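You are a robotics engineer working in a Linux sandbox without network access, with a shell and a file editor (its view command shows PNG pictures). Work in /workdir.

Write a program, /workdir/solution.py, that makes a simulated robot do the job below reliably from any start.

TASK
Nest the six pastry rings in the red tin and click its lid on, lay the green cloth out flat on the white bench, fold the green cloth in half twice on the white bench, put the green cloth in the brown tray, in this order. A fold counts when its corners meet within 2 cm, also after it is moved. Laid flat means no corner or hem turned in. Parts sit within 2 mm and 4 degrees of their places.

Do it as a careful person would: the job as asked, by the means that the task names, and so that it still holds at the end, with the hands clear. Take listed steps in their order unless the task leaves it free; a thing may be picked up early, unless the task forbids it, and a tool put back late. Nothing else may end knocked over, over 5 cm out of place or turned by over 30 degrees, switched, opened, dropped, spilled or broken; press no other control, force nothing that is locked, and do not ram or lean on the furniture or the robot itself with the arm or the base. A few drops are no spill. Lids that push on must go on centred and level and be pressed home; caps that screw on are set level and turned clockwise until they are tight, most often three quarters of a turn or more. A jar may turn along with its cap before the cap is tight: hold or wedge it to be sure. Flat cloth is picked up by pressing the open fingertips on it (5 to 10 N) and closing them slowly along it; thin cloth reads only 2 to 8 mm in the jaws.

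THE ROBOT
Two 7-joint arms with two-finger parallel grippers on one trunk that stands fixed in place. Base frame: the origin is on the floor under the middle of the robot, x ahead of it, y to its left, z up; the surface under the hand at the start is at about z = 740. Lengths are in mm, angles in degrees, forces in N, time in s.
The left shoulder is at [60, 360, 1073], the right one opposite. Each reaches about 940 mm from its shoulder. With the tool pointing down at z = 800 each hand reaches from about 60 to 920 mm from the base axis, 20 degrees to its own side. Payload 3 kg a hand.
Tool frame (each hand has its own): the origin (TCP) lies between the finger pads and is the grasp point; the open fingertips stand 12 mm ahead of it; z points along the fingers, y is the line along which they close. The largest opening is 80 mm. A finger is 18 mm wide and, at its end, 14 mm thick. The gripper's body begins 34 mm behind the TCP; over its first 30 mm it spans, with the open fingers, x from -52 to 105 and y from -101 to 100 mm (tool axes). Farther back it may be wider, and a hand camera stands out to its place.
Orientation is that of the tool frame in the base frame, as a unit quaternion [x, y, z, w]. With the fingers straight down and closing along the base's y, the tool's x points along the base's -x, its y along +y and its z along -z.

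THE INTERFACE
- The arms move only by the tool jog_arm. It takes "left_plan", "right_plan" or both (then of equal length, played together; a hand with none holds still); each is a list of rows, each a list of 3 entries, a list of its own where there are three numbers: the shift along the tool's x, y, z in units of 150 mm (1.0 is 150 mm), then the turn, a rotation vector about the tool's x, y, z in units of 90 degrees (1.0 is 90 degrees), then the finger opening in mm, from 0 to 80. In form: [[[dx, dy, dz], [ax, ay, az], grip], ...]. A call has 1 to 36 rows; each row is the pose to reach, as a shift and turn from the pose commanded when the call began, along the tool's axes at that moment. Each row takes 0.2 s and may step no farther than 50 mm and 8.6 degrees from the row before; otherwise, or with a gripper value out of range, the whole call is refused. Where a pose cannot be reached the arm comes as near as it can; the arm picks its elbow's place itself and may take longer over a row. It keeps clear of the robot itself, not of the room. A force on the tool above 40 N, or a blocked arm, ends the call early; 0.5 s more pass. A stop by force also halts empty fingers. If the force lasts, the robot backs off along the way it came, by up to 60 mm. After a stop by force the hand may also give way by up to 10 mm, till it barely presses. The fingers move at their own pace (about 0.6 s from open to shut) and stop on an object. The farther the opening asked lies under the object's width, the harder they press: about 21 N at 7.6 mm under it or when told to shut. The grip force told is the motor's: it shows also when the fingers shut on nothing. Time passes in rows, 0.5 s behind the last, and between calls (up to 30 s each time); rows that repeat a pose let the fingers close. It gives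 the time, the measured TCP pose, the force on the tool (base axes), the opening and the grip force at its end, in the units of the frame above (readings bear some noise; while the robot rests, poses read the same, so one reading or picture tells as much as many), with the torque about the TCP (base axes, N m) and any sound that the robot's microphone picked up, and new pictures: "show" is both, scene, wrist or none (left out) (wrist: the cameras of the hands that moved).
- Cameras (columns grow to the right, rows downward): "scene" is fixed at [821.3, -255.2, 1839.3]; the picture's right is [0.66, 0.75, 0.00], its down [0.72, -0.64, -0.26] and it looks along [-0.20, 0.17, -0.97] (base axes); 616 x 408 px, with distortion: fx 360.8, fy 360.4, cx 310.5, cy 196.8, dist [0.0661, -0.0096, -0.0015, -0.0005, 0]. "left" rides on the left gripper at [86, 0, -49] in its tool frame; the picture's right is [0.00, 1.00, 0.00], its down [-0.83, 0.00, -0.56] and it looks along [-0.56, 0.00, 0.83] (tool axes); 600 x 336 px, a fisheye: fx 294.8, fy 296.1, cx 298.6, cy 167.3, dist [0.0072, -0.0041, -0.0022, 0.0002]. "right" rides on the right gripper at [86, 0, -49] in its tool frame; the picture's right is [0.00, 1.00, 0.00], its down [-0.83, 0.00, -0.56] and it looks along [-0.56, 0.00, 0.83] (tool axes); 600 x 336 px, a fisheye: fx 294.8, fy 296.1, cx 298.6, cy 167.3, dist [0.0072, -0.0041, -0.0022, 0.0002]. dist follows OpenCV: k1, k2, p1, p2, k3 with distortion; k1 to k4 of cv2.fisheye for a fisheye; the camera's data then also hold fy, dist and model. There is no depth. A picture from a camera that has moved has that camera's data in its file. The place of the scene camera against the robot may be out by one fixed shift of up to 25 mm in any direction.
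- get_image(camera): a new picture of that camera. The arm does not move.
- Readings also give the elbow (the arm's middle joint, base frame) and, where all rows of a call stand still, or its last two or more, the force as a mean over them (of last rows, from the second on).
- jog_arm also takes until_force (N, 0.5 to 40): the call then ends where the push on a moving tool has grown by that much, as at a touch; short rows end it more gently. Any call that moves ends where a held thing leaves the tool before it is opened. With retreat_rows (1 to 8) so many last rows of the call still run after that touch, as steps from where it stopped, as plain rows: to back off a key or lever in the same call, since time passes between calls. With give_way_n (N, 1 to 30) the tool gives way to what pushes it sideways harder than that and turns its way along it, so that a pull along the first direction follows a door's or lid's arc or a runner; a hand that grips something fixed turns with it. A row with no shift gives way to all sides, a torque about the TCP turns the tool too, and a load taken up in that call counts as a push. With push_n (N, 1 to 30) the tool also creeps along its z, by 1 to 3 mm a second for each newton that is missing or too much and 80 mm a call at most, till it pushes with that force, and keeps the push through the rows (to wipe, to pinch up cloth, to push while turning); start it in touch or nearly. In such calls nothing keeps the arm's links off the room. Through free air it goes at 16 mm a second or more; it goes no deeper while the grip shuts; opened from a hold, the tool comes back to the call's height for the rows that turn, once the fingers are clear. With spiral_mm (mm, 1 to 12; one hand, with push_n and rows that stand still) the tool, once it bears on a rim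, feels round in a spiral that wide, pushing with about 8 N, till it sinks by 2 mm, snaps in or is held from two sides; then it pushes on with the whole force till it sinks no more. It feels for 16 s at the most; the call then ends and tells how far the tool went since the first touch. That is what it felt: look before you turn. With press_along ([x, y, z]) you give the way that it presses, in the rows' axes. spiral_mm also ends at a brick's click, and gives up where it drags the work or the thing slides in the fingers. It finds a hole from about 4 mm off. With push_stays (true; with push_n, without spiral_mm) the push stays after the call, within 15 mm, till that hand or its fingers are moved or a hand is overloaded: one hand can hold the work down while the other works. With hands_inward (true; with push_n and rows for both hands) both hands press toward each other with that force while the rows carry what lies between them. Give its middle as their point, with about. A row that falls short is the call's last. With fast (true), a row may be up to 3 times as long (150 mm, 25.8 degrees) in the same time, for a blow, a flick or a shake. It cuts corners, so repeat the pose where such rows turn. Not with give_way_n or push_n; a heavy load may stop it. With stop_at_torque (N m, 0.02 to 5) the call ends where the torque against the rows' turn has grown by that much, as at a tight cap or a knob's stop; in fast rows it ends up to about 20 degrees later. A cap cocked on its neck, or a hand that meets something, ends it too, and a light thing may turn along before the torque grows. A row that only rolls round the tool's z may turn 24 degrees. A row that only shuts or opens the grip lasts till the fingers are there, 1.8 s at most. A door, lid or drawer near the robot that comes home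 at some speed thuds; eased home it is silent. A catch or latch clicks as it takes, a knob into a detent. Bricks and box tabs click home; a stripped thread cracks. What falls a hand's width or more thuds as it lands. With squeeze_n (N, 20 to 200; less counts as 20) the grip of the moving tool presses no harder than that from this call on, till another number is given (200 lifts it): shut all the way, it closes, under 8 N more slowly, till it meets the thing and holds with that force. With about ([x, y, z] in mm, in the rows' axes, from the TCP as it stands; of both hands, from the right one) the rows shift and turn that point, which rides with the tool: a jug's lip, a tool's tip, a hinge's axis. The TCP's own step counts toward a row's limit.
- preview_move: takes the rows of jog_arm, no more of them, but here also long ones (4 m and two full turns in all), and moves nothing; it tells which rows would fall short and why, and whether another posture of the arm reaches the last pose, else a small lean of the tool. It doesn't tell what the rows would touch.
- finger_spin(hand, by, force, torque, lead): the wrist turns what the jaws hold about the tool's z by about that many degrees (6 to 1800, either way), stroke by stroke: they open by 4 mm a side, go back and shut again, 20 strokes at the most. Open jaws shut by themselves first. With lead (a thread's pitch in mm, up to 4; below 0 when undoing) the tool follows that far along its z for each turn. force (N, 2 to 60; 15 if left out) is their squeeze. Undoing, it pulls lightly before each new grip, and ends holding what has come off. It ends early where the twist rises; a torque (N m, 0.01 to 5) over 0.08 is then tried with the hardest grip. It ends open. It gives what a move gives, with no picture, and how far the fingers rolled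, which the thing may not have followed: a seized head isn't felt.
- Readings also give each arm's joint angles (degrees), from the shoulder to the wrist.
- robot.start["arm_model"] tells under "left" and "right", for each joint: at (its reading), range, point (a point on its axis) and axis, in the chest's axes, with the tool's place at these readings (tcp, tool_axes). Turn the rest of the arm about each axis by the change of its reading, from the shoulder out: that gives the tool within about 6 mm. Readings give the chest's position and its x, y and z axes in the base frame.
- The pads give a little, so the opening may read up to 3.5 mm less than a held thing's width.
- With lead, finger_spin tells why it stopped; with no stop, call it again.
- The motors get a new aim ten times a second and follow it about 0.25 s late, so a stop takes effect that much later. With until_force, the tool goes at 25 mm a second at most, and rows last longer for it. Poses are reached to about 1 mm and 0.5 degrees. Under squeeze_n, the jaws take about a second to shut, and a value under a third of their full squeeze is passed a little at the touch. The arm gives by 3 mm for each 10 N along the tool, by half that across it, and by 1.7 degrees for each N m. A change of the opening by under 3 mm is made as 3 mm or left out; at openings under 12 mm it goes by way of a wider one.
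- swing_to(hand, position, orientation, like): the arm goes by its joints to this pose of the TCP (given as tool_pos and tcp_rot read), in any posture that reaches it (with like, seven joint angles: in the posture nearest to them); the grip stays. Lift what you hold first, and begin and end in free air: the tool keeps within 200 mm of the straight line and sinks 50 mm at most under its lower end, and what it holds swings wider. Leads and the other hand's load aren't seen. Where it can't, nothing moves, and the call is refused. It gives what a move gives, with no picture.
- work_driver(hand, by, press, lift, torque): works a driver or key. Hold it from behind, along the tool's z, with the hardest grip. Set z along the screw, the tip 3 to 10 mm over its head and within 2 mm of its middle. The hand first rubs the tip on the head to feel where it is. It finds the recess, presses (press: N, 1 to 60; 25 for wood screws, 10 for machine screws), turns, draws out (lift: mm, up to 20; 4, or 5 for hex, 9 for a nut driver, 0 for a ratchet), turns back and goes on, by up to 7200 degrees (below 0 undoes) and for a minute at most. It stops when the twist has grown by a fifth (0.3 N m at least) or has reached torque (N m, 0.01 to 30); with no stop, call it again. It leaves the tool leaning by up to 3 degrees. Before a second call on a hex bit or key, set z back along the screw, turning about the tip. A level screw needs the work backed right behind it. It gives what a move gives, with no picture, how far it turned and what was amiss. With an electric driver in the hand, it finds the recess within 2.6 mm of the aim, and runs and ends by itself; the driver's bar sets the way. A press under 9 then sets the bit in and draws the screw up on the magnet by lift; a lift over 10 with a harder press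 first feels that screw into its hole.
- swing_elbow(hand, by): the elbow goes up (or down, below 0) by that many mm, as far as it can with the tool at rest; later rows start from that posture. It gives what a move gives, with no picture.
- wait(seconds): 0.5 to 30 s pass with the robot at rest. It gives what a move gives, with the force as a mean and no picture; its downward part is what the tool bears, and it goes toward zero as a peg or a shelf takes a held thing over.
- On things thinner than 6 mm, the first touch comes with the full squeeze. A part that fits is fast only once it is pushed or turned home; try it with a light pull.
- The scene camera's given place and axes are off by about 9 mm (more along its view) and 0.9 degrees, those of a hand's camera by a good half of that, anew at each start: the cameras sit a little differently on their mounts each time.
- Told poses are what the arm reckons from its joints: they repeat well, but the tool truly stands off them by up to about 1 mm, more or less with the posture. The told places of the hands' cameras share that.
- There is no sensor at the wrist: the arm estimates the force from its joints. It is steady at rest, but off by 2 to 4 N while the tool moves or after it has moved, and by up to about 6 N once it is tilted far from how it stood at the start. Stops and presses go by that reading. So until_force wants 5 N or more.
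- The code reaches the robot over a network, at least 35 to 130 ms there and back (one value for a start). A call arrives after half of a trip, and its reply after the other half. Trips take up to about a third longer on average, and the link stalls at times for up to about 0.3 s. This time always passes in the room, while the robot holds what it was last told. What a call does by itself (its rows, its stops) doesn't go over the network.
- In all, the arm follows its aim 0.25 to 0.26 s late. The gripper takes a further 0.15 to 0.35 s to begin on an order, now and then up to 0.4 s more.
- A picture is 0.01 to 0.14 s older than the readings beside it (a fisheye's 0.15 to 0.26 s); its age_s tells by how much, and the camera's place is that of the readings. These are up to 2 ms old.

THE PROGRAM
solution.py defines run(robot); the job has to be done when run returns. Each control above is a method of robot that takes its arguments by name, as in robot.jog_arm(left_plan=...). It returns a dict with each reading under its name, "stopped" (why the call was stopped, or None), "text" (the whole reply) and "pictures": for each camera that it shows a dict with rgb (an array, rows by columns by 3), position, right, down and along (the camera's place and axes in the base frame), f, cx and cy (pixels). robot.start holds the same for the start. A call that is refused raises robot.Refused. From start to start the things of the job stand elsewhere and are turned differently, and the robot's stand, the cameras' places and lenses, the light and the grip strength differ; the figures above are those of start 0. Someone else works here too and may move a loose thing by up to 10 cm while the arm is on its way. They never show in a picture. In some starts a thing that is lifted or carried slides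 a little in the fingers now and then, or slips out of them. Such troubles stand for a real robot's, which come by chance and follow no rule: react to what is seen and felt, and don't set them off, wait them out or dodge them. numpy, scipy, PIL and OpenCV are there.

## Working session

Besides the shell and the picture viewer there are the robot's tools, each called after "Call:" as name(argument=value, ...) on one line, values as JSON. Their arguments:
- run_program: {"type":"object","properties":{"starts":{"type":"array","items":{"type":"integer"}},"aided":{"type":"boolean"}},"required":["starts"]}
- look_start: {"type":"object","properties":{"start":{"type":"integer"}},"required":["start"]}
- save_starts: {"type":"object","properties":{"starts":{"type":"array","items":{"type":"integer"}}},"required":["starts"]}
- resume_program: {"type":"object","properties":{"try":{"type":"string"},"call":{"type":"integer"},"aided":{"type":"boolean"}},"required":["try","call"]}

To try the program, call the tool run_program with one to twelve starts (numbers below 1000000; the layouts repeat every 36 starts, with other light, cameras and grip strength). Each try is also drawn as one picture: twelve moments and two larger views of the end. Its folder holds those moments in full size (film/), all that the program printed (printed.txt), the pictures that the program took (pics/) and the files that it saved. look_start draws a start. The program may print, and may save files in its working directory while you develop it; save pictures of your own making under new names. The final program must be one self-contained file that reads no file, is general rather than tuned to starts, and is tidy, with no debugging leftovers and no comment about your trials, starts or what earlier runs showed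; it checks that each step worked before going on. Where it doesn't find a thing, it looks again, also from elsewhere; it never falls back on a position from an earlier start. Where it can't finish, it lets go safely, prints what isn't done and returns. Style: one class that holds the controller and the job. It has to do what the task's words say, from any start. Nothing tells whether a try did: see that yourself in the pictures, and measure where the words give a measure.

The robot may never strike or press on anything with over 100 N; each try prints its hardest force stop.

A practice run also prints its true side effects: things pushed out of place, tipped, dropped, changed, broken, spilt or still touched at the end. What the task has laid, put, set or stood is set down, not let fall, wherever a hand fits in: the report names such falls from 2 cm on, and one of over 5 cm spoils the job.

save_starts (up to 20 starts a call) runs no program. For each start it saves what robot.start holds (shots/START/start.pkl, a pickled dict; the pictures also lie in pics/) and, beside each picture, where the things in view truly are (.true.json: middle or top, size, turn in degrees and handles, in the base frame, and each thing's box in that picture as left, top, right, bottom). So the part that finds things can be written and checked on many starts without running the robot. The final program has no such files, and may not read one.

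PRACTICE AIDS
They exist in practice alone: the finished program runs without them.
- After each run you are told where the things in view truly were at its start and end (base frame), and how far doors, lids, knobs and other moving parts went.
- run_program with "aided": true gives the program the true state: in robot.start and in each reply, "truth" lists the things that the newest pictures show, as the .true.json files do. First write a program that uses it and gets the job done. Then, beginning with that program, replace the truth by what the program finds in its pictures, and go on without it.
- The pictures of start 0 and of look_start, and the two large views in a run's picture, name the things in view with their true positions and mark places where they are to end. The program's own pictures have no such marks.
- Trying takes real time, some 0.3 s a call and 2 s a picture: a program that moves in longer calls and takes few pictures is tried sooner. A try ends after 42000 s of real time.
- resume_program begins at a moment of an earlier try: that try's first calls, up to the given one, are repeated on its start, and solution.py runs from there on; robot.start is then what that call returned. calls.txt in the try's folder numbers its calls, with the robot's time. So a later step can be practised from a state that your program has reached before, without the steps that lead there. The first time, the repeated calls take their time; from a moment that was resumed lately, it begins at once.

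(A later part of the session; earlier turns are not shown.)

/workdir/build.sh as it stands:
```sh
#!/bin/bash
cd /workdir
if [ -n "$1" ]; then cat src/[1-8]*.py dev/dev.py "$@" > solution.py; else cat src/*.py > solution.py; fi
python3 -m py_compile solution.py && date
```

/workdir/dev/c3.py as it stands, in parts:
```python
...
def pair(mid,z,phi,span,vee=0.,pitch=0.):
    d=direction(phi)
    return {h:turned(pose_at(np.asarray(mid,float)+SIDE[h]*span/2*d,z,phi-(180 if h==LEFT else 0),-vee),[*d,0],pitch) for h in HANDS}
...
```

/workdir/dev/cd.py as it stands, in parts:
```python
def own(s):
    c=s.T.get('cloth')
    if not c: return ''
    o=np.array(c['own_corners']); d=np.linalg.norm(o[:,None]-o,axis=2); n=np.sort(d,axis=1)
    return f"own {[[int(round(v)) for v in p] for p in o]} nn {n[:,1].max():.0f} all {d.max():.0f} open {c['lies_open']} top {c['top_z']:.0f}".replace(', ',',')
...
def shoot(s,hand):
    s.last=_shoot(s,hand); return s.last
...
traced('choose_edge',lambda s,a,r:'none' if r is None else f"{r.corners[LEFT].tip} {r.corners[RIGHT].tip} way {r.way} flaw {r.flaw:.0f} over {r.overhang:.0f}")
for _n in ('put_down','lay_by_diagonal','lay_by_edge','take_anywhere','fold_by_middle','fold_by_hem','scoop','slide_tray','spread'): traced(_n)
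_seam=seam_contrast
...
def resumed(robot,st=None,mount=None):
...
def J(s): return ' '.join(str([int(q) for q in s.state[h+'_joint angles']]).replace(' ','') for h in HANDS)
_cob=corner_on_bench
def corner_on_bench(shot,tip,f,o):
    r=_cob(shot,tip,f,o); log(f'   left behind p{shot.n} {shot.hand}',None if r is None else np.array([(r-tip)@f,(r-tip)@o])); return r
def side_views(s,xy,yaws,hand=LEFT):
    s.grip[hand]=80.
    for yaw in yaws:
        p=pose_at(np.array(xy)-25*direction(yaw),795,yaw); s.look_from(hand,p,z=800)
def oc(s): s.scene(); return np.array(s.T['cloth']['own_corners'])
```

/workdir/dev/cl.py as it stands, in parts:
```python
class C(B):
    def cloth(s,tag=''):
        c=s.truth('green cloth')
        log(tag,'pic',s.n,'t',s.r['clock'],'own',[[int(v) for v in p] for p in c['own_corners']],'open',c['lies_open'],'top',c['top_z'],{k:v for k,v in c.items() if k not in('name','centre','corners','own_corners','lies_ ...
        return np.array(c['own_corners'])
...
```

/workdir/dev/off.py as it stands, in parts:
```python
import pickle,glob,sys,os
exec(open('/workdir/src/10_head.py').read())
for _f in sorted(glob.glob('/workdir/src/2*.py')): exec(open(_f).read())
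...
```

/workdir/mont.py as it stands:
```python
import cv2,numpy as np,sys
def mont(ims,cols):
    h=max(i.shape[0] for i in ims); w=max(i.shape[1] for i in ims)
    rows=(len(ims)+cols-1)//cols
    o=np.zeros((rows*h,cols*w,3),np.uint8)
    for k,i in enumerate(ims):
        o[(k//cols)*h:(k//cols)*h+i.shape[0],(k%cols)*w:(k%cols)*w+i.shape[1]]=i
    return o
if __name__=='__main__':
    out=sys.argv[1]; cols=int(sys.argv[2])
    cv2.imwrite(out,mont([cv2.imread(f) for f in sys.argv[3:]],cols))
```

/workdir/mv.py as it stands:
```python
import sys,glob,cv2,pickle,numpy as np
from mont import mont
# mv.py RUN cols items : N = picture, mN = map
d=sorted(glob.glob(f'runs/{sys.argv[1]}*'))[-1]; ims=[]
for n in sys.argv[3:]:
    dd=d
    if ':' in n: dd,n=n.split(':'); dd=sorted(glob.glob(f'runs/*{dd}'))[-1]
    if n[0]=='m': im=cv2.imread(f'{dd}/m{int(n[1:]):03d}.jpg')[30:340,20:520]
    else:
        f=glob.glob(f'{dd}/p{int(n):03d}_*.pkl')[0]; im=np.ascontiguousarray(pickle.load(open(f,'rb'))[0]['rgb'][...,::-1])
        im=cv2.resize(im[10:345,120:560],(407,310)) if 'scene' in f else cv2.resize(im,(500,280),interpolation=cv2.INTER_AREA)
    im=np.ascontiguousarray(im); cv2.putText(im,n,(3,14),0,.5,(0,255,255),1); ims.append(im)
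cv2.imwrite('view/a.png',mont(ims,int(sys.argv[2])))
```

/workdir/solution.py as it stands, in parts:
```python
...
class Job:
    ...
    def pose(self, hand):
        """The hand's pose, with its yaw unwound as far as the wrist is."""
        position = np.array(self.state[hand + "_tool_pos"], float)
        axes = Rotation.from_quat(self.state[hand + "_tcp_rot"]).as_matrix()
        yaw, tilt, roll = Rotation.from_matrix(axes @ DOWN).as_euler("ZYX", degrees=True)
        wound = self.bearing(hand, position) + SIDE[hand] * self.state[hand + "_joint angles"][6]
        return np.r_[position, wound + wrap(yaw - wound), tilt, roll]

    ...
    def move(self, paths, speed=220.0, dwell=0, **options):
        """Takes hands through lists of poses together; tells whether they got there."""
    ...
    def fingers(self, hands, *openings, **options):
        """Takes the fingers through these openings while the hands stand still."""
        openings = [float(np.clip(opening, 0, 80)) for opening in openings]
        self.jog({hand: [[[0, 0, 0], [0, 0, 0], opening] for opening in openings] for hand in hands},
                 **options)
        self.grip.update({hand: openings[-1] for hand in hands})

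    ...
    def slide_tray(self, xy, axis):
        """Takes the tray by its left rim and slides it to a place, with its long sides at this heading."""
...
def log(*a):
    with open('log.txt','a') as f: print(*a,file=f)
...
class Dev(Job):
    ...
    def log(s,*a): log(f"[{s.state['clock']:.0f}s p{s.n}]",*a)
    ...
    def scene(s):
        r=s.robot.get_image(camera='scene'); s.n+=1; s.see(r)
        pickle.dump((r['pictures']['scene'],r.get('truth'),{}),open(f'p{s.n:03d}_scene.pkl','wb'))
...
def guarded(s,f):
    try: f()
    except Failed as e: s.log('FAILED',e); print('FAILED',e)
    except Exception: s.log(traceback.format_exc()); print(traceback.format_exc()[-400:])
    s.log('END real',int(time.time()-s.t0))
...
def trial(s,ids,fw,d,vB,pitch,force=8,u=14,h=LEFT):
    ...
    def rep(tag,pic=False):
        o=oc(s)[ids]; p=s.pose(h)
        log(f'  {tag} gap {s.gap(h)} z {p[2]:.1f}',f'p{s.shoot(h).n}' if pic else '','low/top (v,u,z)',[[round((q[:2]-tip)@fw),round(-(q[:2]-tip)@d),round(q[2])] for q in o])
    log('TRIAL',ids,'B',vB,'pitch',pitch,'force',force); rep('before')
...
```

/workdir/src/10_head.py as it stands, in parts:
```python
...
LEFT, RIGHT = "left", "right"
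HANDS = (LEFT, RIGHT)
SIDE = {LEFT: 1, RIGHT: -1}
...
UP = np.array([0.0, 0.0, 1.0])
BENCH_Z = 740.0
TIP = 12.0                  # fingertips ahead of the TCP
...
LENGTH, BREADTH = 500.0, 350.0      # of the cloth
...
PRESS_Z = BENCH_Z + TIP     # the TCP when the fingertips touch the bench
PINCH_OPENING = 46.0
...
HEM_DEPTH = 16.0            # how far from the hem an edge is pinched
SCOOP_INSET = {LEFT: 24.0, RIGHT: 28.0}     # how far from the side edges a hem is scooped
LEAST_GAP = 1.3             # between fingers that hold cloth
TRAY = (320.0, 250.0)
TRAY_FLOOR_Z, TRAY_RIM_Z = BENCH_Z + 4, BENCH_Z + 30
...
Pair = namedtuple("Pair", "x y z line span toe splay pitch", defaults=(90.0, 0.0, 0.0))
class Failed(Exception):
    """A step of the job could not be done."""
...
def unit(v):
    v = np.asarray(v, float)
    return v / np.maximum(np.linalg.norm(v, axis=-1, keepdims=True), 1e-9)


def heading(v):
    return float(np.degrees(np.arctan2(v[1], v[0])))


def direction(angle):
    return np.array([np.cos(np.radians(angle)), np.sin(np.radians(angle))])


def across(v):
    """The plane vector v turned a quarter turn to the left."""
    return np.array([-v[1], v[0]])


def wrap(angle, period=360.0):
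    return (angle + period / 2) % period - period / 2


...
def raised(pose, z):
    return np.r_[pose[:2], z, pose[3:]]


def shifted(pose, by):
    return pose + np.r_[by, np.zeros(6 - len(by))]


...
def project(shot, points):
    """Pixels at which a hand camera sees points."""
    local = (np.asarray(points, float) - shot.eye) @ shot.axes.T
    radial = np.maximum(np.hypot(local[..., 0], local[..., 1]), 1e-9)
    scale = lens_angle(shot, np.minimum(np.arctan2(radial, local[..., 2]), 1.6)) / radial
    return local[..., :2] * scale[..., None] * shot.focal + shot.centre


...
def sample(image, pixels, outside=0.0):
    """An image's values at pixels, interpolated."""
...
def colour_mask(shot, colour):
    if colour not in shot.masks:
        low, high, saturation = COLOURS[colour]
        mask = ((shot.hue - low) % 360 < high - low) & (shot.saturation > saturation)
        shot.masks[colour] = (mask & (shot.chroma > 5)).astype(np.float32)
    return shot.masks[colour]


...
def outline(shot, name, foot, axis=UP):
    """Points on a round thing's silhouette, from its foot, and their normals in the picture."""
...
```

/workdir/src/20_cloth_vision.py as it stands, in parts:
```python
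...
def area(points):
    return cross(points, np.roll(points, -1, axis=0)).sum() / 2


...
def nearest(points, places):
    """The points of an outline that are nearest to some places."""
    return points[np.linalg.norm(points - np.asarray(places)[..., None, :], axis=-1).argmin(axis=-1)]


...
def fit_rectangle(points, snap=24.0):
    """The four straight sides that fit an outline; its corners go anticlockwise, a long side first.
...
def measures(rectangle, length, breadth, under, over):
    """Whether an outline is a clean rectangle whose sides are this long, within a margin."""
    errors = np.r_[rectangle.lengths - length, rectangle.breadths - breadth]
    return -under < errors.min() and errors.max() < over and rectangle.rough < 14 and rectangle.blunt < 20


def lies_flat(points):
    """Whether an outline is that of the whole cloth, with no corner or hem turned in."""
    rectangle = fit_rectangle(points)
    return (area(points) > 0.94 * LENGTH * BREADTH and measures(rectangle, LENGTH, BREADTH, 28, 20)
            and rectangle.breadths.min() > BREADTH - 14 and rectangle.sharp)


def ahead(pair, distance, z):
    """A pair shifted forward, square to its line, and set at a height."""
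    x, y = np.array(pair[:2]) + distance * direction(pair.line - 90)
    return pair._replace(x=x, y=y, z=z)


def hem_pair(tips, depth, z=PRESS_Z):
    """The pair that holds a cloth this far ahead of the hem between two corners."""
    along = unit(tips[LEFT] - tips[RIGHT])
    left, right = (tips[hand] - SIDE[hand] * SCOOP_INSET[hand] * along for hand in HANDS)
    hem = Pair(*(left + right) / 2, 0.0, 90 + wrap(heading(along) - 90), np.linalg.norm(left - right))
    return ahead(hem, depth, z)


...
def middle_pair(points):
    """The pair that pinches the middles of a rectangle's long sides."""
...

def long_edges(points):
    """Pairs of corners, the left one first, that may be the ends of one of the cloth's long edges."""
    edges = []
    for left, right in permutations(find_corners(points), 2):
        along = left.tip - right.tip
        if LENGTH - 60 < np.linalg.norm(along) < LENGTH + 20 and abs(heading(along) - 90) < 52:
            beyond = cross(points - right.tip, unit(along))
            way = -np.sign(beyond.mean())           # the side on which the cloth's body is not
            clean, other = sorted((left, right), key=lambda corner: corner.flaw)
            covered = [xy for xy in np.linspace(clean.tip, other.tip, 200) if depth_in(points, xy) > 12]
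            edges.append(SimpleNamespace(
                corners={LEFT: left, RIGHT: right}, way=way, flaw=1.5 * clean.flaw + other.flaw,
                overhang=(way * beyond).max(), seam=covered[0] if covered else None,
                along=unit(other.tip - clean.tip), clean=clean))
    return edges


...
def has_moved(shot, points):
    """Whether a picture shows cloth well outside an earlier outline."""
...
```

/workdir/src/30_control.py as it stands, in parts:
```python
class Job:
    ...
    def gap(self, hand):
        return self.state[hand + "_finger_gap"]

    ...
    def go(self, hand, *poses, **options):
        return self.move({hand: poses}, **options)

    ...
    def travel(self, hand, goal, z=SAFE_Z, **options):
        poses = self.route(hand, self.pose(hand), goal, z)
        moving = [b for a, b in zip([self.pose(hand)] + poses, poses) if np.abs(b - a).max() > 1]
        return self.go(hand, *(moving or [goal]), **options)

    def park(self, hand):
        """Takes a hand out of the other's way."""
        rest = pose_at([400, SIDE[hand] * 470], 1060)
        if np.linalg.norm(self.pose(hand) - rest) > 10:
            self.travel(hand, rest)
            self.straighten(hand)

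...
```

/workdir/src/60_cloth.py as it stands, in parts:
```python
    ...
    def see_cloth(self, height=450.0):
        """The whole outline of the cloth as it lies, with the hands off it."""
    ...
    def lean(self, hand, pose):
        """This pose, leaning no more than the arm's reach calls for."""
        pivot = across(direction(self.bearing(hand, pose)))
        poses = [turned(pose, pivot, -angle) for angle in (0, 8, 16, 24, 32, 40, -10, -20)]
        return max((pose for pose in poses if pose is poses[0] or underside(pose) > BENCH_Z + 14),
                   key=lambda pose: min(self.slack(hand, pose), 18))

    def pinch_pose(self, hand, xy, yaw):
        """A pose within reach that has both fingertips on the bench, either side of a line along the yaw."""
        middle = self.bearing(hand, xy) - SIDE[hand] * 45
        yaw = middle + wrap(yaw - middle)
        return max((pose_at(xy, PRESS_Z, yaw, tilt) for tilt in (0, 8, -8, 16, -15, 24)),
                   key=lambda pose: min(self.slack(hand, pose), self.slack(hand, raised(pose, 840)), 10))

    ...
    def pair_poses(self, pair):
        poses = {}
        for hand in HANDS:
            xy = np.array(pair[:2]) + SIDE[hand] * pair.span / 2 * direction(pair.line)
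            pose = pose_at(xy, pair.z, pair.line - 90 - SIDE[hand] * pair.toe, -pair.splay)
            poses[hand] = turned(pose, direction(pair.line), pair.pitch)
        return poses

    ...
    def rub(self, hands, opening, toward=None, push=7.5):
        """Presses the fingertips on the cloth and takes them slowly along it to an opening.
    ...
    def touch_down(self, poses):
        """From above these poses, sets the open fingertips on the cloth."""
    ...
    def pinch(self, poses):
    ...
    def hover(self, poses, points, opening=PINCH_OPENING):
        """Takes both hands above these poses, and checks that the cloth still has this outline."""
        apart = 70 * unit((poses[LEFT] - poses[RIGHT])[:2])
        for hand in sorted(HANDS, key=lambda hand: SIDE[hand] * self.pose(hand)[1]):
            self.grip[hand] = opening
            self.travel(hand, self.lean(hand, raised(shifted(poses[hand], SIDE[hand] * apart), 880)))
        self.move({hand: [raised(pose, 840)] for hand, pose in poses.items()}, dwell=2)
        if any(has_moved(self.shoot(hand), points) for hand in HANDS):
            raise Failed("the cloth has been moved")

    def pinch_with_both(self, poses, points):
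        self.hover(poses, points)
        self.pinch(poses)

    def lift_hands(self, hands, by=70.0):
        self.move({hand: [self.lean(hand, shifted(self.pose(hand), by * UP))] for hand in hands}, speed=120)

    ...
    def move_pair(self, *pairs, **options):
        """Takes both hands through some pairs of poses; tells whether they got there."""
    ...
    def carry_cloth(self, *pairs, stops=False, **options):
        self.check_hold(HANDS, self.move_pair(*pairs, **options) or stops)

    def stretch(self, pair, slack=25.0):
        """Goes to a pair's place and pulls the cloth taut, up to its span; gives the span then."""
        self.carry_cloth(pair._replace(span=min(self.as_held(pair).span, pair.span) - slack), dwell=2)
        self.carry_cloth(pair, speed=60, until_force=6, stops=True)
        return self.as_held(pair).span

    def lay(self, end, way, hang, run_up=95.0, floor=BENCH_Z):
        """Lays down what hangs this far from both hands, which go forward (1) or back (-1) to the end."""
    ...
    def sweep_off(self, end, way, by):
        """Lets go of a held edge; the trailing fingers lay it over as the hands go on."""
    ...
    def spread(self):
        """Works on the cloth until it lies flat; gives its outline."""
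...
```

```bash
cd /workdir && d=$(ls -d runs/* | tail -1); grep -v pinch $d/log.txt | cut -c1-175
```

```text
TRIAL [0, 3] B 24 pitch -5 force 8
  before gap 26.4 z 1058.3  low/top (v,u,z) [[0, 0, 742], [6, -12, 743]]
  down gap 34.3 z 755.6  low/top (v,u,z) [[-1, -1, 741], [6, -12, 741]]
  close gap 15.6 z 755.1  low/top (v,u,z) [[10, 0, 741], [9, -12, 741]]
  close gap 7.3 z 757.8  low/top (v,u,z) [[19, 3, 745], [17, -9, 751]]
  lifted gap 2.2 z 789.6 p8 low/top (v,u,z) [[29, 4, 779], [28, -11, 785]]
  free gap 20.2 z 806.2  low/top (v,u,z) [[4, 0, 746], [7, -13, 743]]
TRIAL [1, 2] B 28 pitch -5 force 8
  before gap 20.2 z 806.2  low/top (v,u,z) [[12, 0, 741], [0, -4, 744]]
  down gap 38.1 z 755.7  low/top (v,u,z) [[12, 0, 741], [0, -4, 744]]
  close gap 20.0 z 755.0  low/top (v,u,z) [[18, 0, 741], [9, -4, 744]]
  close gap 2.2 z 755.2  low/top (v,u,z) [[26, 6, 740], [26, 1, 753]]
  lifted gap 2.2 z 787.7 p16 low/top (v,u,z) [[18, 4, 741], [33, 0, 785]]
  free gap 20.2 z 806.0  low/top (v,u,z) [[14, 3, 741], [-3, 3, 754]]
TRIAL [0, 3] B 20 pitch 0 force 8
  before gap 20.2 z 806.0  low/top (v,u,z) [[0, 0, 746], [7, -14, 741]]
  down gap 30.4 z 755.7  low/top (v,u,z) [[-1, 0, 742], [7, -14, 741]]
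  close gap 11.9 z 755.6  low/top (v,u,z) [[-1, -1, 741], [7, -13, 743]]
  close gap 1.1 z 755.7  low/top (v,u,z) [[6, -1, 741], [15, -13, 742]]
  lifted gap 0.9 z 786.9 p24 low/top (v,u,z) [[-1, -4, 748], [23, -14, 778]]
  free gap 19.8 z 805.8  low/top (v,u,z) [[-1, -5, 748], [6, -17, 743]]
TRIAL [1, 2] B 24 pitch -5 force 14
  before gap 19.8 z 805.8  low/top (v,u,z) [[14, 0, 741], [0, -3, 753]]
  down gap 33.7 z 755.4  low/top (v,u,z) [[14, 0, 741], [-1, -4, 750]]
  close gap 16.3 z 754.9  low/top (v,u,z) [[14, 4, 740], [11, 0, 756]]
  close gap 3.7 z 755.0  low/top (v,u,z) [[21, 6, 740], [22, -2, 752]]
  lifted gap 2.2 z 784.3 p32 low/top (v,u,z) [[13, 2, 741], [29, -4, 780]]
  free gap 20.0 z 806.6  low/top (v,u,z) [[10, 2, 741], [-8, 5, 757]]
[752s p33] END real 438
```

```bash
cd /workdir
cp src/70_fold.py dev/src_old/70_fold_scoop.py; cp src/20_cloth_vision.py dev/src_old/20_scoop.py
python3 - <<'EOF'
import re
p='src/20_cloth_vision.py'; t=open(p).read()
a=t.index('def hem_pair('); b=t.index('def long_edges(')
t=t[:a]+'''def middle_pair(points, line, depths):
    """The pair, along about this line, that pinches the middles of a rectangle's sides, each hand so deep."""
    corners = fit_rectangle(points).corners
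    corners = corners[np.argsort(corners @ direction(line))]
    middles = np.array([corners[2:].mean(axis=0), corners[:2].mean(axis=0)])
    along = unit(middles[0] - middles[1])
    insets = (nearest(points, middles) - middles) @ along + [-depths[0], depths[1]]
    return pair_between(*(middles + insets[:, None] * along), line)


def pair_between(left, right, line):
    """The pair with its fingertips on the bench at these places, along about this line."""
    return Pair(*(left + right) / 2, PRESS_Z, line + wrap(heading(left - right) - line), np.linalg.norm(left - right))


def hem_profile(shot, xy, inward):
    """Across the hem near a place: depths, the share of cloth at each, and the logarithm of its brightness."""
    depths = np.arange(-26.0, 44.0, 0.5)
    grid = xy + depths[:, None, None] * inward + np.arange(-30.0, 31.0, 2.0)[:, None] * across(inward)
    pixels = project(shot, np.dstack([grid, np.full(grid.shape[:2], BENCH_Z + 1)]))
    return (depths, sample(colour_mask(shot, "cloth"), pixels).mean(axis=1),
            np.log(sample(shot.grey, pixels) + 1).mean(axis=1))


def hem_near(shot, xy, inward):
    """Where the cloth begins, going inward through a place."""
    depths, share, _ = hem_profile(shot, xy, inward)
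    if share[0] > 0.2 or share[-1] < 0.8:
        raise Failed("the hem of the cloth is not where it was")
    return xy + (depths[0] + 0.5 * (1 - share).sum()) * inward


'''+t[b:]
t=t.replace('''    return (area(points) > 0.94 * LENGTH * BREADTH and measures(rectangle, LENGTH, BREADTH, 28, 20)
            and rectangle.breadths.min() > BREADTH - 14 and rectangle.sharp)''','''    return area(points) > 0.94 * LENGTH * BREADTH and measures(rectangle, LENGTH, BREADTH, 14, 20) and rectangle.sharp''')
open(p,'w').write(t)
p='src/10_head.py'; t=open(p).read()
t=t.replace('''SCOOP_INSET = {LEFT: 24.0, RIGHT: 28.0}     # how far from the side edges a hem is scooped
''','''MARGIN = 12.0               # how far the lower layer stands out after the first fold
FINGER = 18.0               # a finger's width
''')
open(p,'w').write(t)
p='src/60_cloth.py'; t=open(p).read()
t=t.replace('''        """Takes both hands above these poses, and checks that the cloth still has this outline."""''','''        """Takes both hands above these poses, checks that the cloth still has this outline, and gives their pictures."""''')
t=t.replace('''        if any(has_moved(self.shoot(hand), points) for hand in HANDS):
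            raise Failed("the cloth has been moved")
''','''        shots = {hand: self.shoot(hand) for hand in HANDS}
        if any(has_moved(shot, points) for shot in shots.values()):
            raise Failed("the cloth has been moved")
        return shots
''')
open(p,'w').write(t)
EOF
cat > src/70_fold.py <<'EOF'

    # ------------------------------------------------------------ folding and stowing the cloth

    def side_poses(self, pair):
        return {hand: self.pinch_pose(hand, pose[:2], pose[3]) for hand, pose in self.pair_poses(pair).items()}

    def aim_at_sides(self, pair, points, depths, opening=PINCH_OPENING):
        """From close above, puts a pair right so that each hand is this far inside its edge of the cloth."""
        poses, places = self.side_poses(pair), []
        shots = self.hover(poses, points, opening)
        for hand, depth in zip(HANDS, depths):
            inward = -SIDE[hand] * direction(pair.line)
            places.append(hem_near(shots[hand], poses[hand][:2] - depth * inward, inward) + depth * inward)
        return pair_between(*places, pair.line)

    def fold_first(self, points):
        """Lifts the flat cloth by its short middle line, so that it hangs in half, and lays it down so.

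        The lower layer is left a margin to be taken by, and the cloth is laid aslant for the arms' sake.
        """
        grasp, hang, line = middle_pair(points, 0.0, (HEM_DEPTH, HEM_DEPTH)), LENGTH / 2 - 5, 60.0
        grasp = ahead(grasp, -(MARGIN + 6) / 2, PRESS_Z)
        self.pinch_with_both(self.side_poses(grasp), points)
        hanging = grasp._replace(z=BENCH_Z + hang + 40)
        self.carry_cloth(hanging, speed=120)
        span = self.stretch(hanging._replace(span=BREADTH - 20), slack=0)
        crease = [max(self.near_edge + 222, 600), 100] + (LENGTH / 4 - 12) * direction(line - 90)
        end = Pair(*crease, 0.0, line, span - 2, pitch=20)
        self.lay(end, 1, hang)
        self.sweep_off(end, 1, 35)

    def fold_second(self, points):
        """Lifts the halved cloth by the middles of its margin and its crease, and lays it down with the ridge upright."""
        depths, hang = (MARGIN - 2 - FINGER / 2, 6.0), BREADTH / 2 - 5
        grasp = self.aim_at_sides(ahead(middle_pair(points, 150.0, depths), -3, PRESS_Z), points, depths)
        self.pinch(self.side_poses(grasp))
        grasp = grasp._replace(span=grasp.span + 2)
        self.carry_cloth(grasp._replace(z=PRESS_Z + 50), speed=80)
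        self.carry_cloth(grasp._replace(z=BENCH_Z + hang + 40), speed=120, dwell=3)
        crease = [max(self.near_edge + 200, 600), 150] + 75 * direction(30)
        end = Pair(*crease, PRESS_Z + 7, 120.0, grasp.span)
        self.lay(end, 1, hang, run_up=60)
        self.let_go(end)
        return end

    def let_go(self, end):
        """Sets down the edge that both hands hold, and takes them away."""
        self.carry_cloth(end, speed=40, dwell=1)
        self.fingers(HANDS, 12, 20, 20)
        self.lift_hands(HANDS)
        aside = 50 * direction(end.line)
        self.move({hand: [self.lean(hand, shifted(self.pose(hand), SIDE[hand] * aside))] for hand in HANDS})

    def stow(self, grasp, points):
        """Takes the folded cloth again by the ridge where it was let go, and lays it in the tray."""
        hang = BREADTH / 2 - 5
        self.hover(self.pair_poses(grasp), points, 34.0)
        self.move_pair(grasp._replace(z=PRESS_Z + 34), speed=150, dwell=2)
        self.move_pair(grasp, speed=40, dwell=1)
        self.fingers(HANDS, 26, 18, 10, 0, 0, 0)
        self.carry_cloth(ahead(grasp, -20, PRESS_Z + 50), speed=80)
        self.carry_cloth(ahead(grasp, -100, TRAY_RIM_Z + hang + 30), speed=120, dwell=3)
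        end = ahead(Pair(*self.tray.middle, 0.0, self.tray.axis + 180, grasp.span), 85, TRAY_FLOOR_Z + TIP + 7)
        self.lay(end, 1, hang, run_up=22, floor=TRAY_FLOOR_Z)
        self.sweep_off(end, 1, 22)
EOF
python3 - <<'EOF'
p='/workdir/dev/cd.py'; t=open(p).read()
t=t.replace("'fold_by_middle','fold_by_hem','scoop',","'fold_first','fold_second','stow',")
a=t.index('_cob=corner_on_bench'); b=t.index('def side_views')
t=t[:a]+'''_hn=hem_near
def hem_near(shot,xy,inward):
    r=_hn(shot,xy,inward); d,sh,li=hem_profile(shot,r,inward); k=(d>2)&(d<28)
    log(f'   hem p{shot.n} {shot.hand} off {(r-xy)@inward:.1f} light',' '.join(f'{100*(v-np.median(li[k])):.0f}' for v in li[k][::2])); return r
def rel(s,line):
    o=oc(s); f=direction(line-90); l=direction(line); d=np.linalg.norm(o[:,None]-o,axis=2)
    return f"(v,u,z) {[[round((q-o[0])[:2]@f),round((q-o[0])[:2]@l),round(q[2])] for q in o]} nn {np.sort(d,axis=1)[:,1].max():.0f} all {d.max():.0f}".replace(', ',',')
'''+t[b:]
open(p,'w').write(t)
EOF
cat > dev/c4.py <<'EOF'
def exp(s):
    pts=s.spread(); s.log('MARK flat',own(s)); s.scene()
    s.fold_first(pts)
    pts=s.see_cloth(); s.log('MARK fold1',rel(s,150))
    s.verbose=1
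    g=s.fold_second(pts); s.verbose=0
    pts=s.see_cloth(); s.log('MARK fold2',rel(s,120))
    s.slide_tray(np.array([max(s.near_edge+130,540),-215.]),-60.)
    pts=s.see_cloth(); s.verbose=1
    s.stow(g,pts); s.verbose=0; s.log('MARK stowed',rel(s,120))
    s.see_cloth()
def run(robot):
    s=resumed(robot,27); guarded(s,lambda:exp(s))
EOF
./build.sh dev/cd.py dev/c4.py; grep -n "hem_pair\|end_tips\|corner_on_bench\|SCOOP" solution.py
```

```text
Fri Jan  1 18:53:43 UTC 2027
```

Call:
resume_program(try="020_start27", call=338, aided=true)

```text
start 27: the program ran to its end; ended at 874 s after 135 calls; force stops 3, the hardest at 48 N; side effects: shift tray was pushed out of place; picture: runs/056_start27/film.png
truly, at the start (base frame, mm): red tin middle [520.0, 266.0, 750.0], turned -20.0 degrees; purple pastry ring middle [623.0, 287.0, 755.0], turned 5.0 degrees; green pastry ring middle [376.0, 263.0, 755.0], turned -68.0 degrees; yellow pastry ring middle [446.0, 399.0, 755.0], turned -130.0 degrees; orange pastry ring middle [666.0, 416.0, 755.0], turned 42.0 degrees; pink pastry ring middle [537.0, 479.0, 755.0], turned 57.0 degrees; teal pastry ring middle [602.0, 146.0, 755.0], turned 48.0 degrees; red tin lid middle [747.0, 204.0, 764.0], turned -171.0 degrees; green cloth middle [585.0, -75.0, 760.0], its own corners [[497.0, 20.0, 741.0], [618.0, -23.0, 741.0], [642.0, -65.0, 760.0], [501.0, -171.0, 742.0]], 22% lying open; white bench top [660.0, -10.0, 740.0], turned -90.0 degrees; shift tray top [520.0, -410.0, 744.0], turned -90.0 degrees; brown tray middle [520.0, -410.0, 755.0], turned -90.0 degrees
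truly, at the end (base frame, mm): red tin middle [523.0, 465.0, 750.0], turned -26.0 degrees; red tin lid middle [523.0, 465.0, 774.0], turned -176.0 degrees; green cloth middle [570.0, -222.0, 749.0], its own corners [[424.0, -171.0, 749.0], [434.0, -144.0, 745.0], [437.0, -193.0, 754.0], [449.0, -180.0, 745.0]], 27% lying open; white bench top [660.0, -10.0, 740.0], turned -90.0 degrees; shift tray top [549.0, -211.0, 744.0], turned -150.0 degrees; brown tray middle [549.0, -211.0, 755.0], turned -150.0 degrees
```

```bash
cd /workdir && d=$(ls -d runs/* | tail -1); cut -c1-170 $d/log.txt | head -90
```

```text
[617s p2] cloth_outline area 165 (448,-200 a90 b3) (789,-200 a82 b5) (788,272 a82 b6) (448,298 a89 b1)
      mid [618.2  42.2] ax -90 L [472.1 498. ] B [341.3 340.9] rough 15 blunt 5
      own [[790,-192,747],[449,-197,746],[447,299,743],[789,278,742]] nn 343 all 599 open 0.94 top 755
[617s p2] choose_edge [447.8 297.8] [ 448.  -200.2] way -1.0 flaw 8 over 15
[636s p4] pinch left [469.8 269.2 755.1 -50.8  -0.3   0.1] Fz 1 gap 2.2 right [ 470.8 -172.8  754.1   49.    -0.3   -0.2] Fz 3 gap 2.2
[642s p4] stretch 439 gaps 2.2 2.2 F [ 0.  -4.1 -1.5] [1.  3.6 1. ]
[650s p4] lay gaps 2.2 2.2 [450.1 276.6 761.5 -44.9   0.1   0.1] [ 450.4 -154.9  760.2   44.9   -0.2    0.2]
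[653s p4]   ! stopped in row 1 (left hand): the force on the tool passed its limit at 48 N (the readings are from after the stop); the commanded pose is now the measured 
[656s p4] lay_by_edge 
[661s p5] cloth_outline area 170 (418,-188 a88 b4) (763,-192 a97 b3) (768,300 a85 b3) (415,297 a95 b0)
      mid [590.8  54.4] ax 90 L [492.1 484.7] B [352.7 345.2] rough 9 blunt 3
      own [[766,-188,743],[418,-185,745],[413,298,746],[766,301,744]] nn 353 all 601 open 0.97 top 751
[661s p5] choose_edge [414.9 297.1] [ 417.7 -187.6] way -1.0 flaw 9 over 1
[678s p7] pinch left [439.3 273.6 754.6 -43.6  -0.3   0.1] Fz 6 gap 2.2 right [ 442.9 -163.6  753.9   42.3   -0.1    0.1] Fz 8 gap 2.2
[683s p7] stretch 437 gaps 2.2 2.2 F [-1.1 -2.   2. ] [1.7 2.8 0.4]
[691s p7] lay gaps 2.2 2.2 [448.3 273.1 762.4 -44.8  -0.1   0. ] [ 451.3 -155.9  760.    45.    -0.3    0. ]
[698s p7] lay_by_edge 
[703s p8] cloth_outline area 172 (412,-182 a95 b2) (760,-190 a92 b4) (770,300 a83 b4) (418,304 a98 b2)
      mid [590.   58.1] ax 89 L [490.5 486.5] B [352.7 348.7] rough 6 blunt 4
      own [[762,-187,743],[411,-181,750],[416,306,746],[769,301,744]] nn 353 all 602 open 0.98 top 750
[703s p8] spread 
[703s p8] MARK flat own [[762,-187,743],[411,-181,750],[416,306,746],[769,301,744]] nn 353 all 602 open 0.98 top 750
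[723s p11] pinch left [ 749.8   64.5  755.  -181.     0.7    0.1] Fz 8 gap 2.6 right [434.1  70.7 754.1  -1.   -0.1   0.1] Fz 7 gap 2.4
[729s p11] stretch 325 gaps 2.6 2.4 F [-4.3  0.2 -0.3] [5.  0.7 0.3]
[738s p11] lay gaps 2.6 2.2 [ 779.2  183.1  763.  -119.3    4.5   -4.4] [616.9 -96.  761.3  60.2   0.1  20.2]
[748s p11] fold_first 
[756s p12] cloth_outline area 91 (627,-115 a93 b6) (808,187 a86 b2) (595,316 a92 b3) (415,16 a125 b0)
      mid [608.1  98. ] ax 59 L [351.3 367.1] B [249. 254.] rough 11 blunt 14
      own [[594,316,743],[411,12,741],[423,-10,746],[597,301,746]] nn 26 all 368 open 0.51 top 757
[756s p13] MARK fold1 (v,u,z) [[0,0,743],[-355,6,741],[-368,-15,746],[-11,-10,746]] nn 26 all 368
   hem p14 left off 0.3 light -2 -2 -1 -1 -0 -0 0 0 0 1 1 -0 -2 -3 -4 -5 -6 -5 2 6 7 8 8 8 9 9
   hem p15 right off 11.8 light -40 -42 -46 -48 -33 -2 21 33 36 32 24 16 10 7 4 2 1 0 -0 -1 -1 -1 -1 -1 -0 0
[775s p15] pinch left [495.3 158.  754.6 -29.8  -0.1   0.1] Fz 7 gap 2.2 right [697.3  45.4 754.7 150.6   0.3   0.1] Fz 8 gap 2.6
[777s p16]   carry [595.9 101.6 802.  150.4 233.7] gaps 2.2 2.6 own [[587,289,743],[426,45,741],[441,20,743],[591,270,746]] nn 29 all 306 open 0.43 top 805 [4,21,17,140,-
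[780s p17]   carry [595.9 101.6 950.  150.4 233.7] gaps 2.2 2.6 own [[514,154,762],[492,167,789],[525,118,773],[535,152,775]] nn 37 all 61 open 0.07 top 957 [0,-1,25,139,
[782s p18]   carry [465.8  72.5 955.  120.  233.7] gaps 2.2 2.6 own [[432,166,767],[414,185,793],[417,125,778],[449,152,781]] nn 42 all 62 open 0.08 top 961 [6,-17,22,155
[786s p19]   carry [665.  187.5 762.  120.  233.7] gaps 2.2 2.6 own [[471,184,741],[476,218,741],[481,160,746],[497,173,741]] nn 34 all 58 open 0.26 top 776 [-3,33,9,124,
[786s p19] lay gaps 2.2 2.6 [607.2 287.6 762.9 -60.    0.1   0.1] [722.6  87.6 762.8 120.2  -1.4 -16. ]
[788s p20]   carry [665.  187.5 759.  120.  233.7] gaps 2.2 2.6 own [[471,183,741],[476,218,741],[482,159,746],[497,173,741]] nn 35 all 60 open 0.26 top 773 [-3,33,9,124,
[792s p20] fold_second 
[800s p21] cloth_outline area 46 (476,177 a131 b3) (632,-13 a107 b3) (746,72 a102 b4) (619,296 a86 b3) (488,222 a135 b3)
      mid [613.4 139.9] ax -56 L [278.1 257.9] B [141.8 186.1] rough 19 blunt 25
      own [[471,184,741],[476,218,741],[481,161,746],[497,173,741]] nn 34 all 57 open 0.27 top 773
[800s p22] MARK fold2 (v,u,z) [[0,0,741],[21,27,741],[-3,-25,746],[17,-23,741]] nn 34 all 57
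[806s p23] find_tray mid [ 518.3 -412.5] ax -0 L [319.1 315.8] B [247.9 248.6] rough 6 blunt 10 true [520.0, -410.0, 755.0]
[822s p24] find_tray mid [ 539.5 -218.3] ax -60 L [316.  317.8] B [247.9 246.8] rough 6 blunt 9 true [541.0, -216.0, 755.0]
[822s p24] slide_tray 
[827s p25] cloth_outline area 47 (476,180 a141 b7) (634,-10 a113 b4) (750,73 a97 b3) (620,297 a88 b3) (483,219 a140 b10)
      mid [610.3 137.7] ax -58 L [275.5 258.5] B [166.1 187.6] rough 19 blunt 25
      own [[471,184,741],[476,218,741],[481,161,746],[497,173,741]] nn 34 all 57 open 0.27 top 773
[838s p28]   carry [665.  187.5 786.  120.  233.7] gaps 33.7 33.7 own [[471,184,741],[476,218,741],[481,161,746],[497,173,741]] nn 34 all 57 open 0.27 top 773 [-3,30,9,12
[840s p29]   carry [665.  187.5 759.  120.  233.7] gaps 33.7 33.4 own [[471,184,741],[476,218,741],[481,161,746],[497,173,741]] nn 34 all 57 open 0.27 top 775 [-2,34,8,12
[845s p30]   carry [647.6 177.5 802.  120.  233.7] gaps 2.0 3.3 own [[475,177,741],[477,211,741],[486,153,748],[501,168,741]] nn 34 all 59 open 0.24 top 805 [-3,26,10,129
[848s p31]   carry [578.3 137.5 970.  120.  233.7] gaps 2.0 3.3 own [[508,213,779],[502,229,808],[520,191,791],[537,208,790]] nn 34 all 45 open 0.07 top 972 [-3,-4,17,139
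[852s p32]   carry [ 447.  -272.2  959.   120.2  233.7] gaps 2.0 3.3 own [[403,-183,766],[390,-171,796],[407,-211,779],[425,-193,779]] nn 35 all 47 open 0.07 top 963 [26,
[855s p33]   carry [ 612.9 -175.5  766.   120.2  233.7] gaps 2.0 3.3 own [[415,-177,749],[426,-150,745],[428,-201,754],[440,-186,745]] nn 29 all 52 open 0.26 top 772 [21,
[855s p33] lay gaps 2.0 3.3 [554.3 -75.8 765.4 -60.    0.1   0.1] [ 671.1 -276.9  766.3  120.    -0.1    0.2]
[865s p33] stow 
[865s p34] MARK stowed (v,u,z) [[0,0,749],[22,18,745],[0,-26,754],[17,-20,745]] nn 29 all 50
[874s p35] cloth_outline area 48 (424,-176 a120 b1) (573,-375 a105 b5) (708,-283 a94 b4) (572,-60 a85 b3)
      mid [ 566.  -219.1] ax -56 L [270.1 261.1] B [164.1 189.6] rough 14 blunt 17
      own [[424,-171,749],[434,-144,745],[437,-193,754],[449,-180,745]] nn 29 all 50 open 0.27 top 774
[874s p35] END real 747
```

```bash
cd /workdir
grep -n "get_image" runs/056_start27/calls.txt | awk '{printf "%s:%s ",$1,$2}' | cut -d: -f1- | sed 's/[0-9]*:\([0-9]*:\)/\1/g' | cut -c1-900; python3 mv.py 056 3 m008 m012 14 15 m021 m035
```

```text
1:0.1 4:5.0 6:7.8 8:11.5 10:13.7 12:17.5 14:21.4 16:25.2 18:27.8 22:40.8 24:43.2 26:47.6 29:56.5 32:66.0 34:69.8 36:73.6 42:80.9 53:92.8 55:96.6 57:101.7 59:104.1 65:112.1 76:124.3 78:128.1 88:141.3 90:145.2 92:150.0 98:157.8 108:168.6 110:172.4 112:177.2 118:185.2 127:195.0 129:198.9 131:203.1 137:211.2 147:222.5 149:226.3 151:230.8 157:238.5 169:251.5 171:255.4 173:259.9 179:267.7 193:284.7 208:307.5 213:327.4 216:335.4 225:361.1 228:369.0 234:390.6 242:405.2 243:405.3 249:419.0 251:422.1 253:428.9 255:435.3 266:467.9 272:485.7 273:485.9 275:487.4 303:535.7 304:535.9 306:539.0 308:541.2 310:545.0 312:550.9 314:553.9 316:557.8 318:563.2 320:566.3 322:570.1 323:570.2 328:585.4 329:585.6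 332:595.5 334:599.1 336:603.3 338:608.3 339:608.4 342:617.5 346:623.7 347:623.9 363:661.6 367:667.7 368:667.9 384:703.4 385:703.6 389:713.0 390:713.2 406:755.7 407:756.0 411:765.1 412:765.3 418:776.9 420:
```

View /workdir/view/a.png

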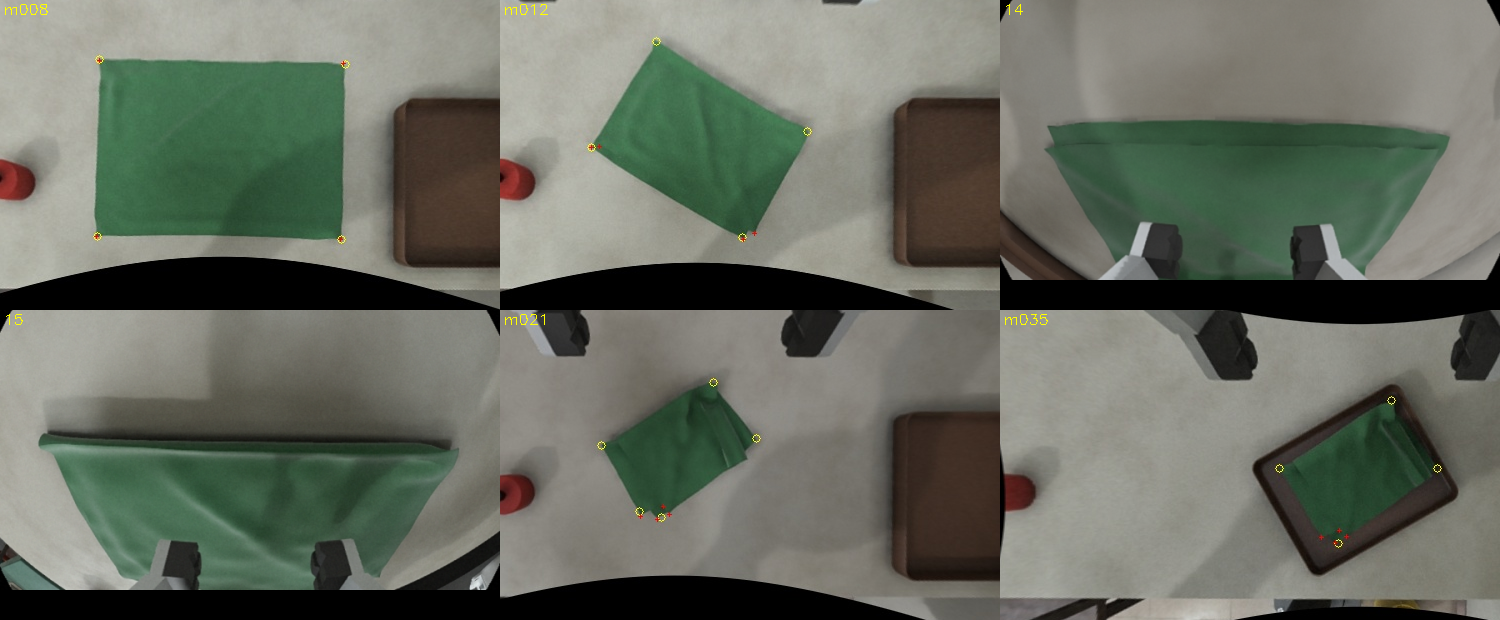

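```bash
cd /workdir
cat > dev/c5.py <<'EOF'
def trial(s,ids,inw,depth,op,h=LEFT,smooth=True,force=7.5):
    o=oc(s)[ids,:2]; tip=o[0]; l=across(inw)
    def rep(tag,pic=False):
        o=oc(s)[ids]; p=s.pose(h)
        log(f'  {tag} gap {s.gap(h)} z {p[2]:.1f}',f'p{s.shoot(h).n}' if pic else '','low/top (in,lat,z)',[[round((q[:2]-tip)@inw),round((q[:2]-tip)@l),round(q[2])] for q in o])
    log('TRIAL',ids,'depth',depth,'op',op); rep('before')
    a=s.pinch_pose(h,tip+depth*inw,heading(inw)); s.grip[h]=op
    s.travel(h,raised(a,790),z=800,dwell=1); s.touch_down({h:a}); s.rub([h],0.,push=force); rep('closed')
    p=s.pose(h); s.go(h,shifted(p,np.r_[10*inw,50]),shifted(p,np.r_[50*inw,120]),speed=100,dwell=3); rep('lifted',1)
    s.go(h,shifted(p,np.r_[10*inw,50]),shifted(p,np.r_[0,0,6]),speed=100); s.go(h,shifted(p,np.r_[0,0,1]),speed=20,dwell=1); rep('down')
    s.fingers([h],16,32,48,48)
    s.go(h,shifted(s.pose(h),45*UP),dwell=1); rep('free')
def exp(s):
    s.park(RIGHT); inw=direction(59+180+45)
    trial(s,[0,3],inw,34,50.)
    trial(s,[0,3],inw,36,56.)
    trial(s,[0,3],inw,34,46.)
def run(robot):
    s=resumed(robot,27); guarded(s,lambda:exp(s))
EOF
./build.sh dev/cd.py dev/c5.py
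```

```text
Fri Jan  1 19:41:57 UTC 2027
```

Call:
resume_program(try="056_start27", call=407, aided=true)

```text
start 27: the program ran to its end; ended at 828 s after 53 calls; force stops 1, the hardest at 48 N; side effects: dough cloth is still touched; picture: runs/057_start27/film.png
truly, at the start (base frame, mm): red tin middle [520.0, 266.0, 750.0], turned -20.0 degrees; purple pastry ring middle [623.0, 287.0, 755.0], turned 5.0 degrees; green pastry ring middle [376.0, 263.0, 755.0], turned -68.0 degrees; yellow pastry ring middle [446.0, 399.0, 755.0], turned -130.0 degrees; orange pastry ring middle [666.0, 416.0, 755.0], turned 42.0 degrees; pink pastry ring middle [537.0, 479.0, 755.0], turned 57.0 degrees; teal pastry ring middle [602.0, 146.0, 755.0], turned 48.0 degrees; red tin lid middle [747.0, 204.0, 764.0], turned -171.0 degrees; green cloth middle [585.0, -75.0, 760.0], its own corners [[497.0, 20.0, 741.0], [618.0, -23.0, 741.0], [642.0, -65.0, 760.0], [501.0, -171.0, 742.0]], 22% lying open; white bench top [660.0, -10.0, 740.0], turned -90.0 degrees; shift tray top [520.0, -410.0, 744.0], turned -90.0 degrees; brown tray middle [520.0, -410.0, 755.0], turned -90.0 degrees
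truly, at the end (base frame, mm): green cloth middle [621.0, 130.0, 748.0], its own corners [[637.0, 336.0, 767.0], [431.0, 103.0, 741.0], [435.0, 81.0, 745.0], [649.0, 308.0, 783.0]], 39% lying open; white bench top [660.0, -10.0, 740.0], turned -90.0 degrees; shift tray top [520.0, -410.0, 744.0], turned -90.0 degrees; brown tray middle [520.0, -410.0, 755.0], turned -90.0 degrees
```

```bash
cd /workdir && d=$(ls -d runs/* | tail -1); grep -v pinch $d/log.txt | cut -c1-175
```

```text
TRIAL [0, 3] depth 34 op 50.0
  before gap 25.5 z 1059.9  low/top (in,lat,z) [[0, 0, 743], [15, -1, 746]]
  closed gap 2.4 z 755.4  low/top (in,lat,z) [[12, -14, 751], [47, 12, 758]]
  lifted gap 2.4 z 872.5 p6 low/top (in,lat,z) [[61, -14, 869], [97, 12, 875]]
  down gap 2.4 z 756.8  low/top (in,lat,z) [[12, -15, 753], [47, 12, 759]]
  free gap 48.4 z 801.3  low/top (in,lat,z) [[-4, 3, 751], [13, 4, 755]]
TRIAL [0, 3] depth 36 op 56.0
  before gap 48.4 z 801.3  low/top (in,lat,z) [[0, 0, 751], [18, 1, 755]]
  closed gap 3.3 z 754.9  low/top (in,lat,z) [[5, -12, 761], [27, 6, 768]]
  lifted gap 3.3 z 870.9 p13 low/top (in,lat,z) [[55, -12, 877], [78, 5, 884]]
  down gap 3.3 z 756.0  low/top (in,lat,z) [[4, -11, 762], [27, 6, 770]]
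  free gap 48.4 z 801.0  low/top (in,lat,z) [[-4, 26, 749], [22, 34, 761]]
TRIAL [0, 3] depth 34 op 46.0
  before gap 48.4 z 801.0  low/top (in,lat,z) [[0, 0, 749], [26, 8, 761]]
  closed gap 3.5 z 754.8  low/top (in,lat,z) [[0, -4, 759], [27, 1, 755]]
  lifted gap 3.5 z 871.8 p20 low/top (in,lat,z) [[49, -4, 875], [76, 1, 872]]
  down gap 3.5 z 756.1  low/top (in,lat,z) [[0, -4, 760], [27, 1, 757]]
  free gap 48.4 z 800.5  low/top (in,lat,z) [[-1, 18, 767], [29, 23, 783]]
[828s p22] END real 282
```

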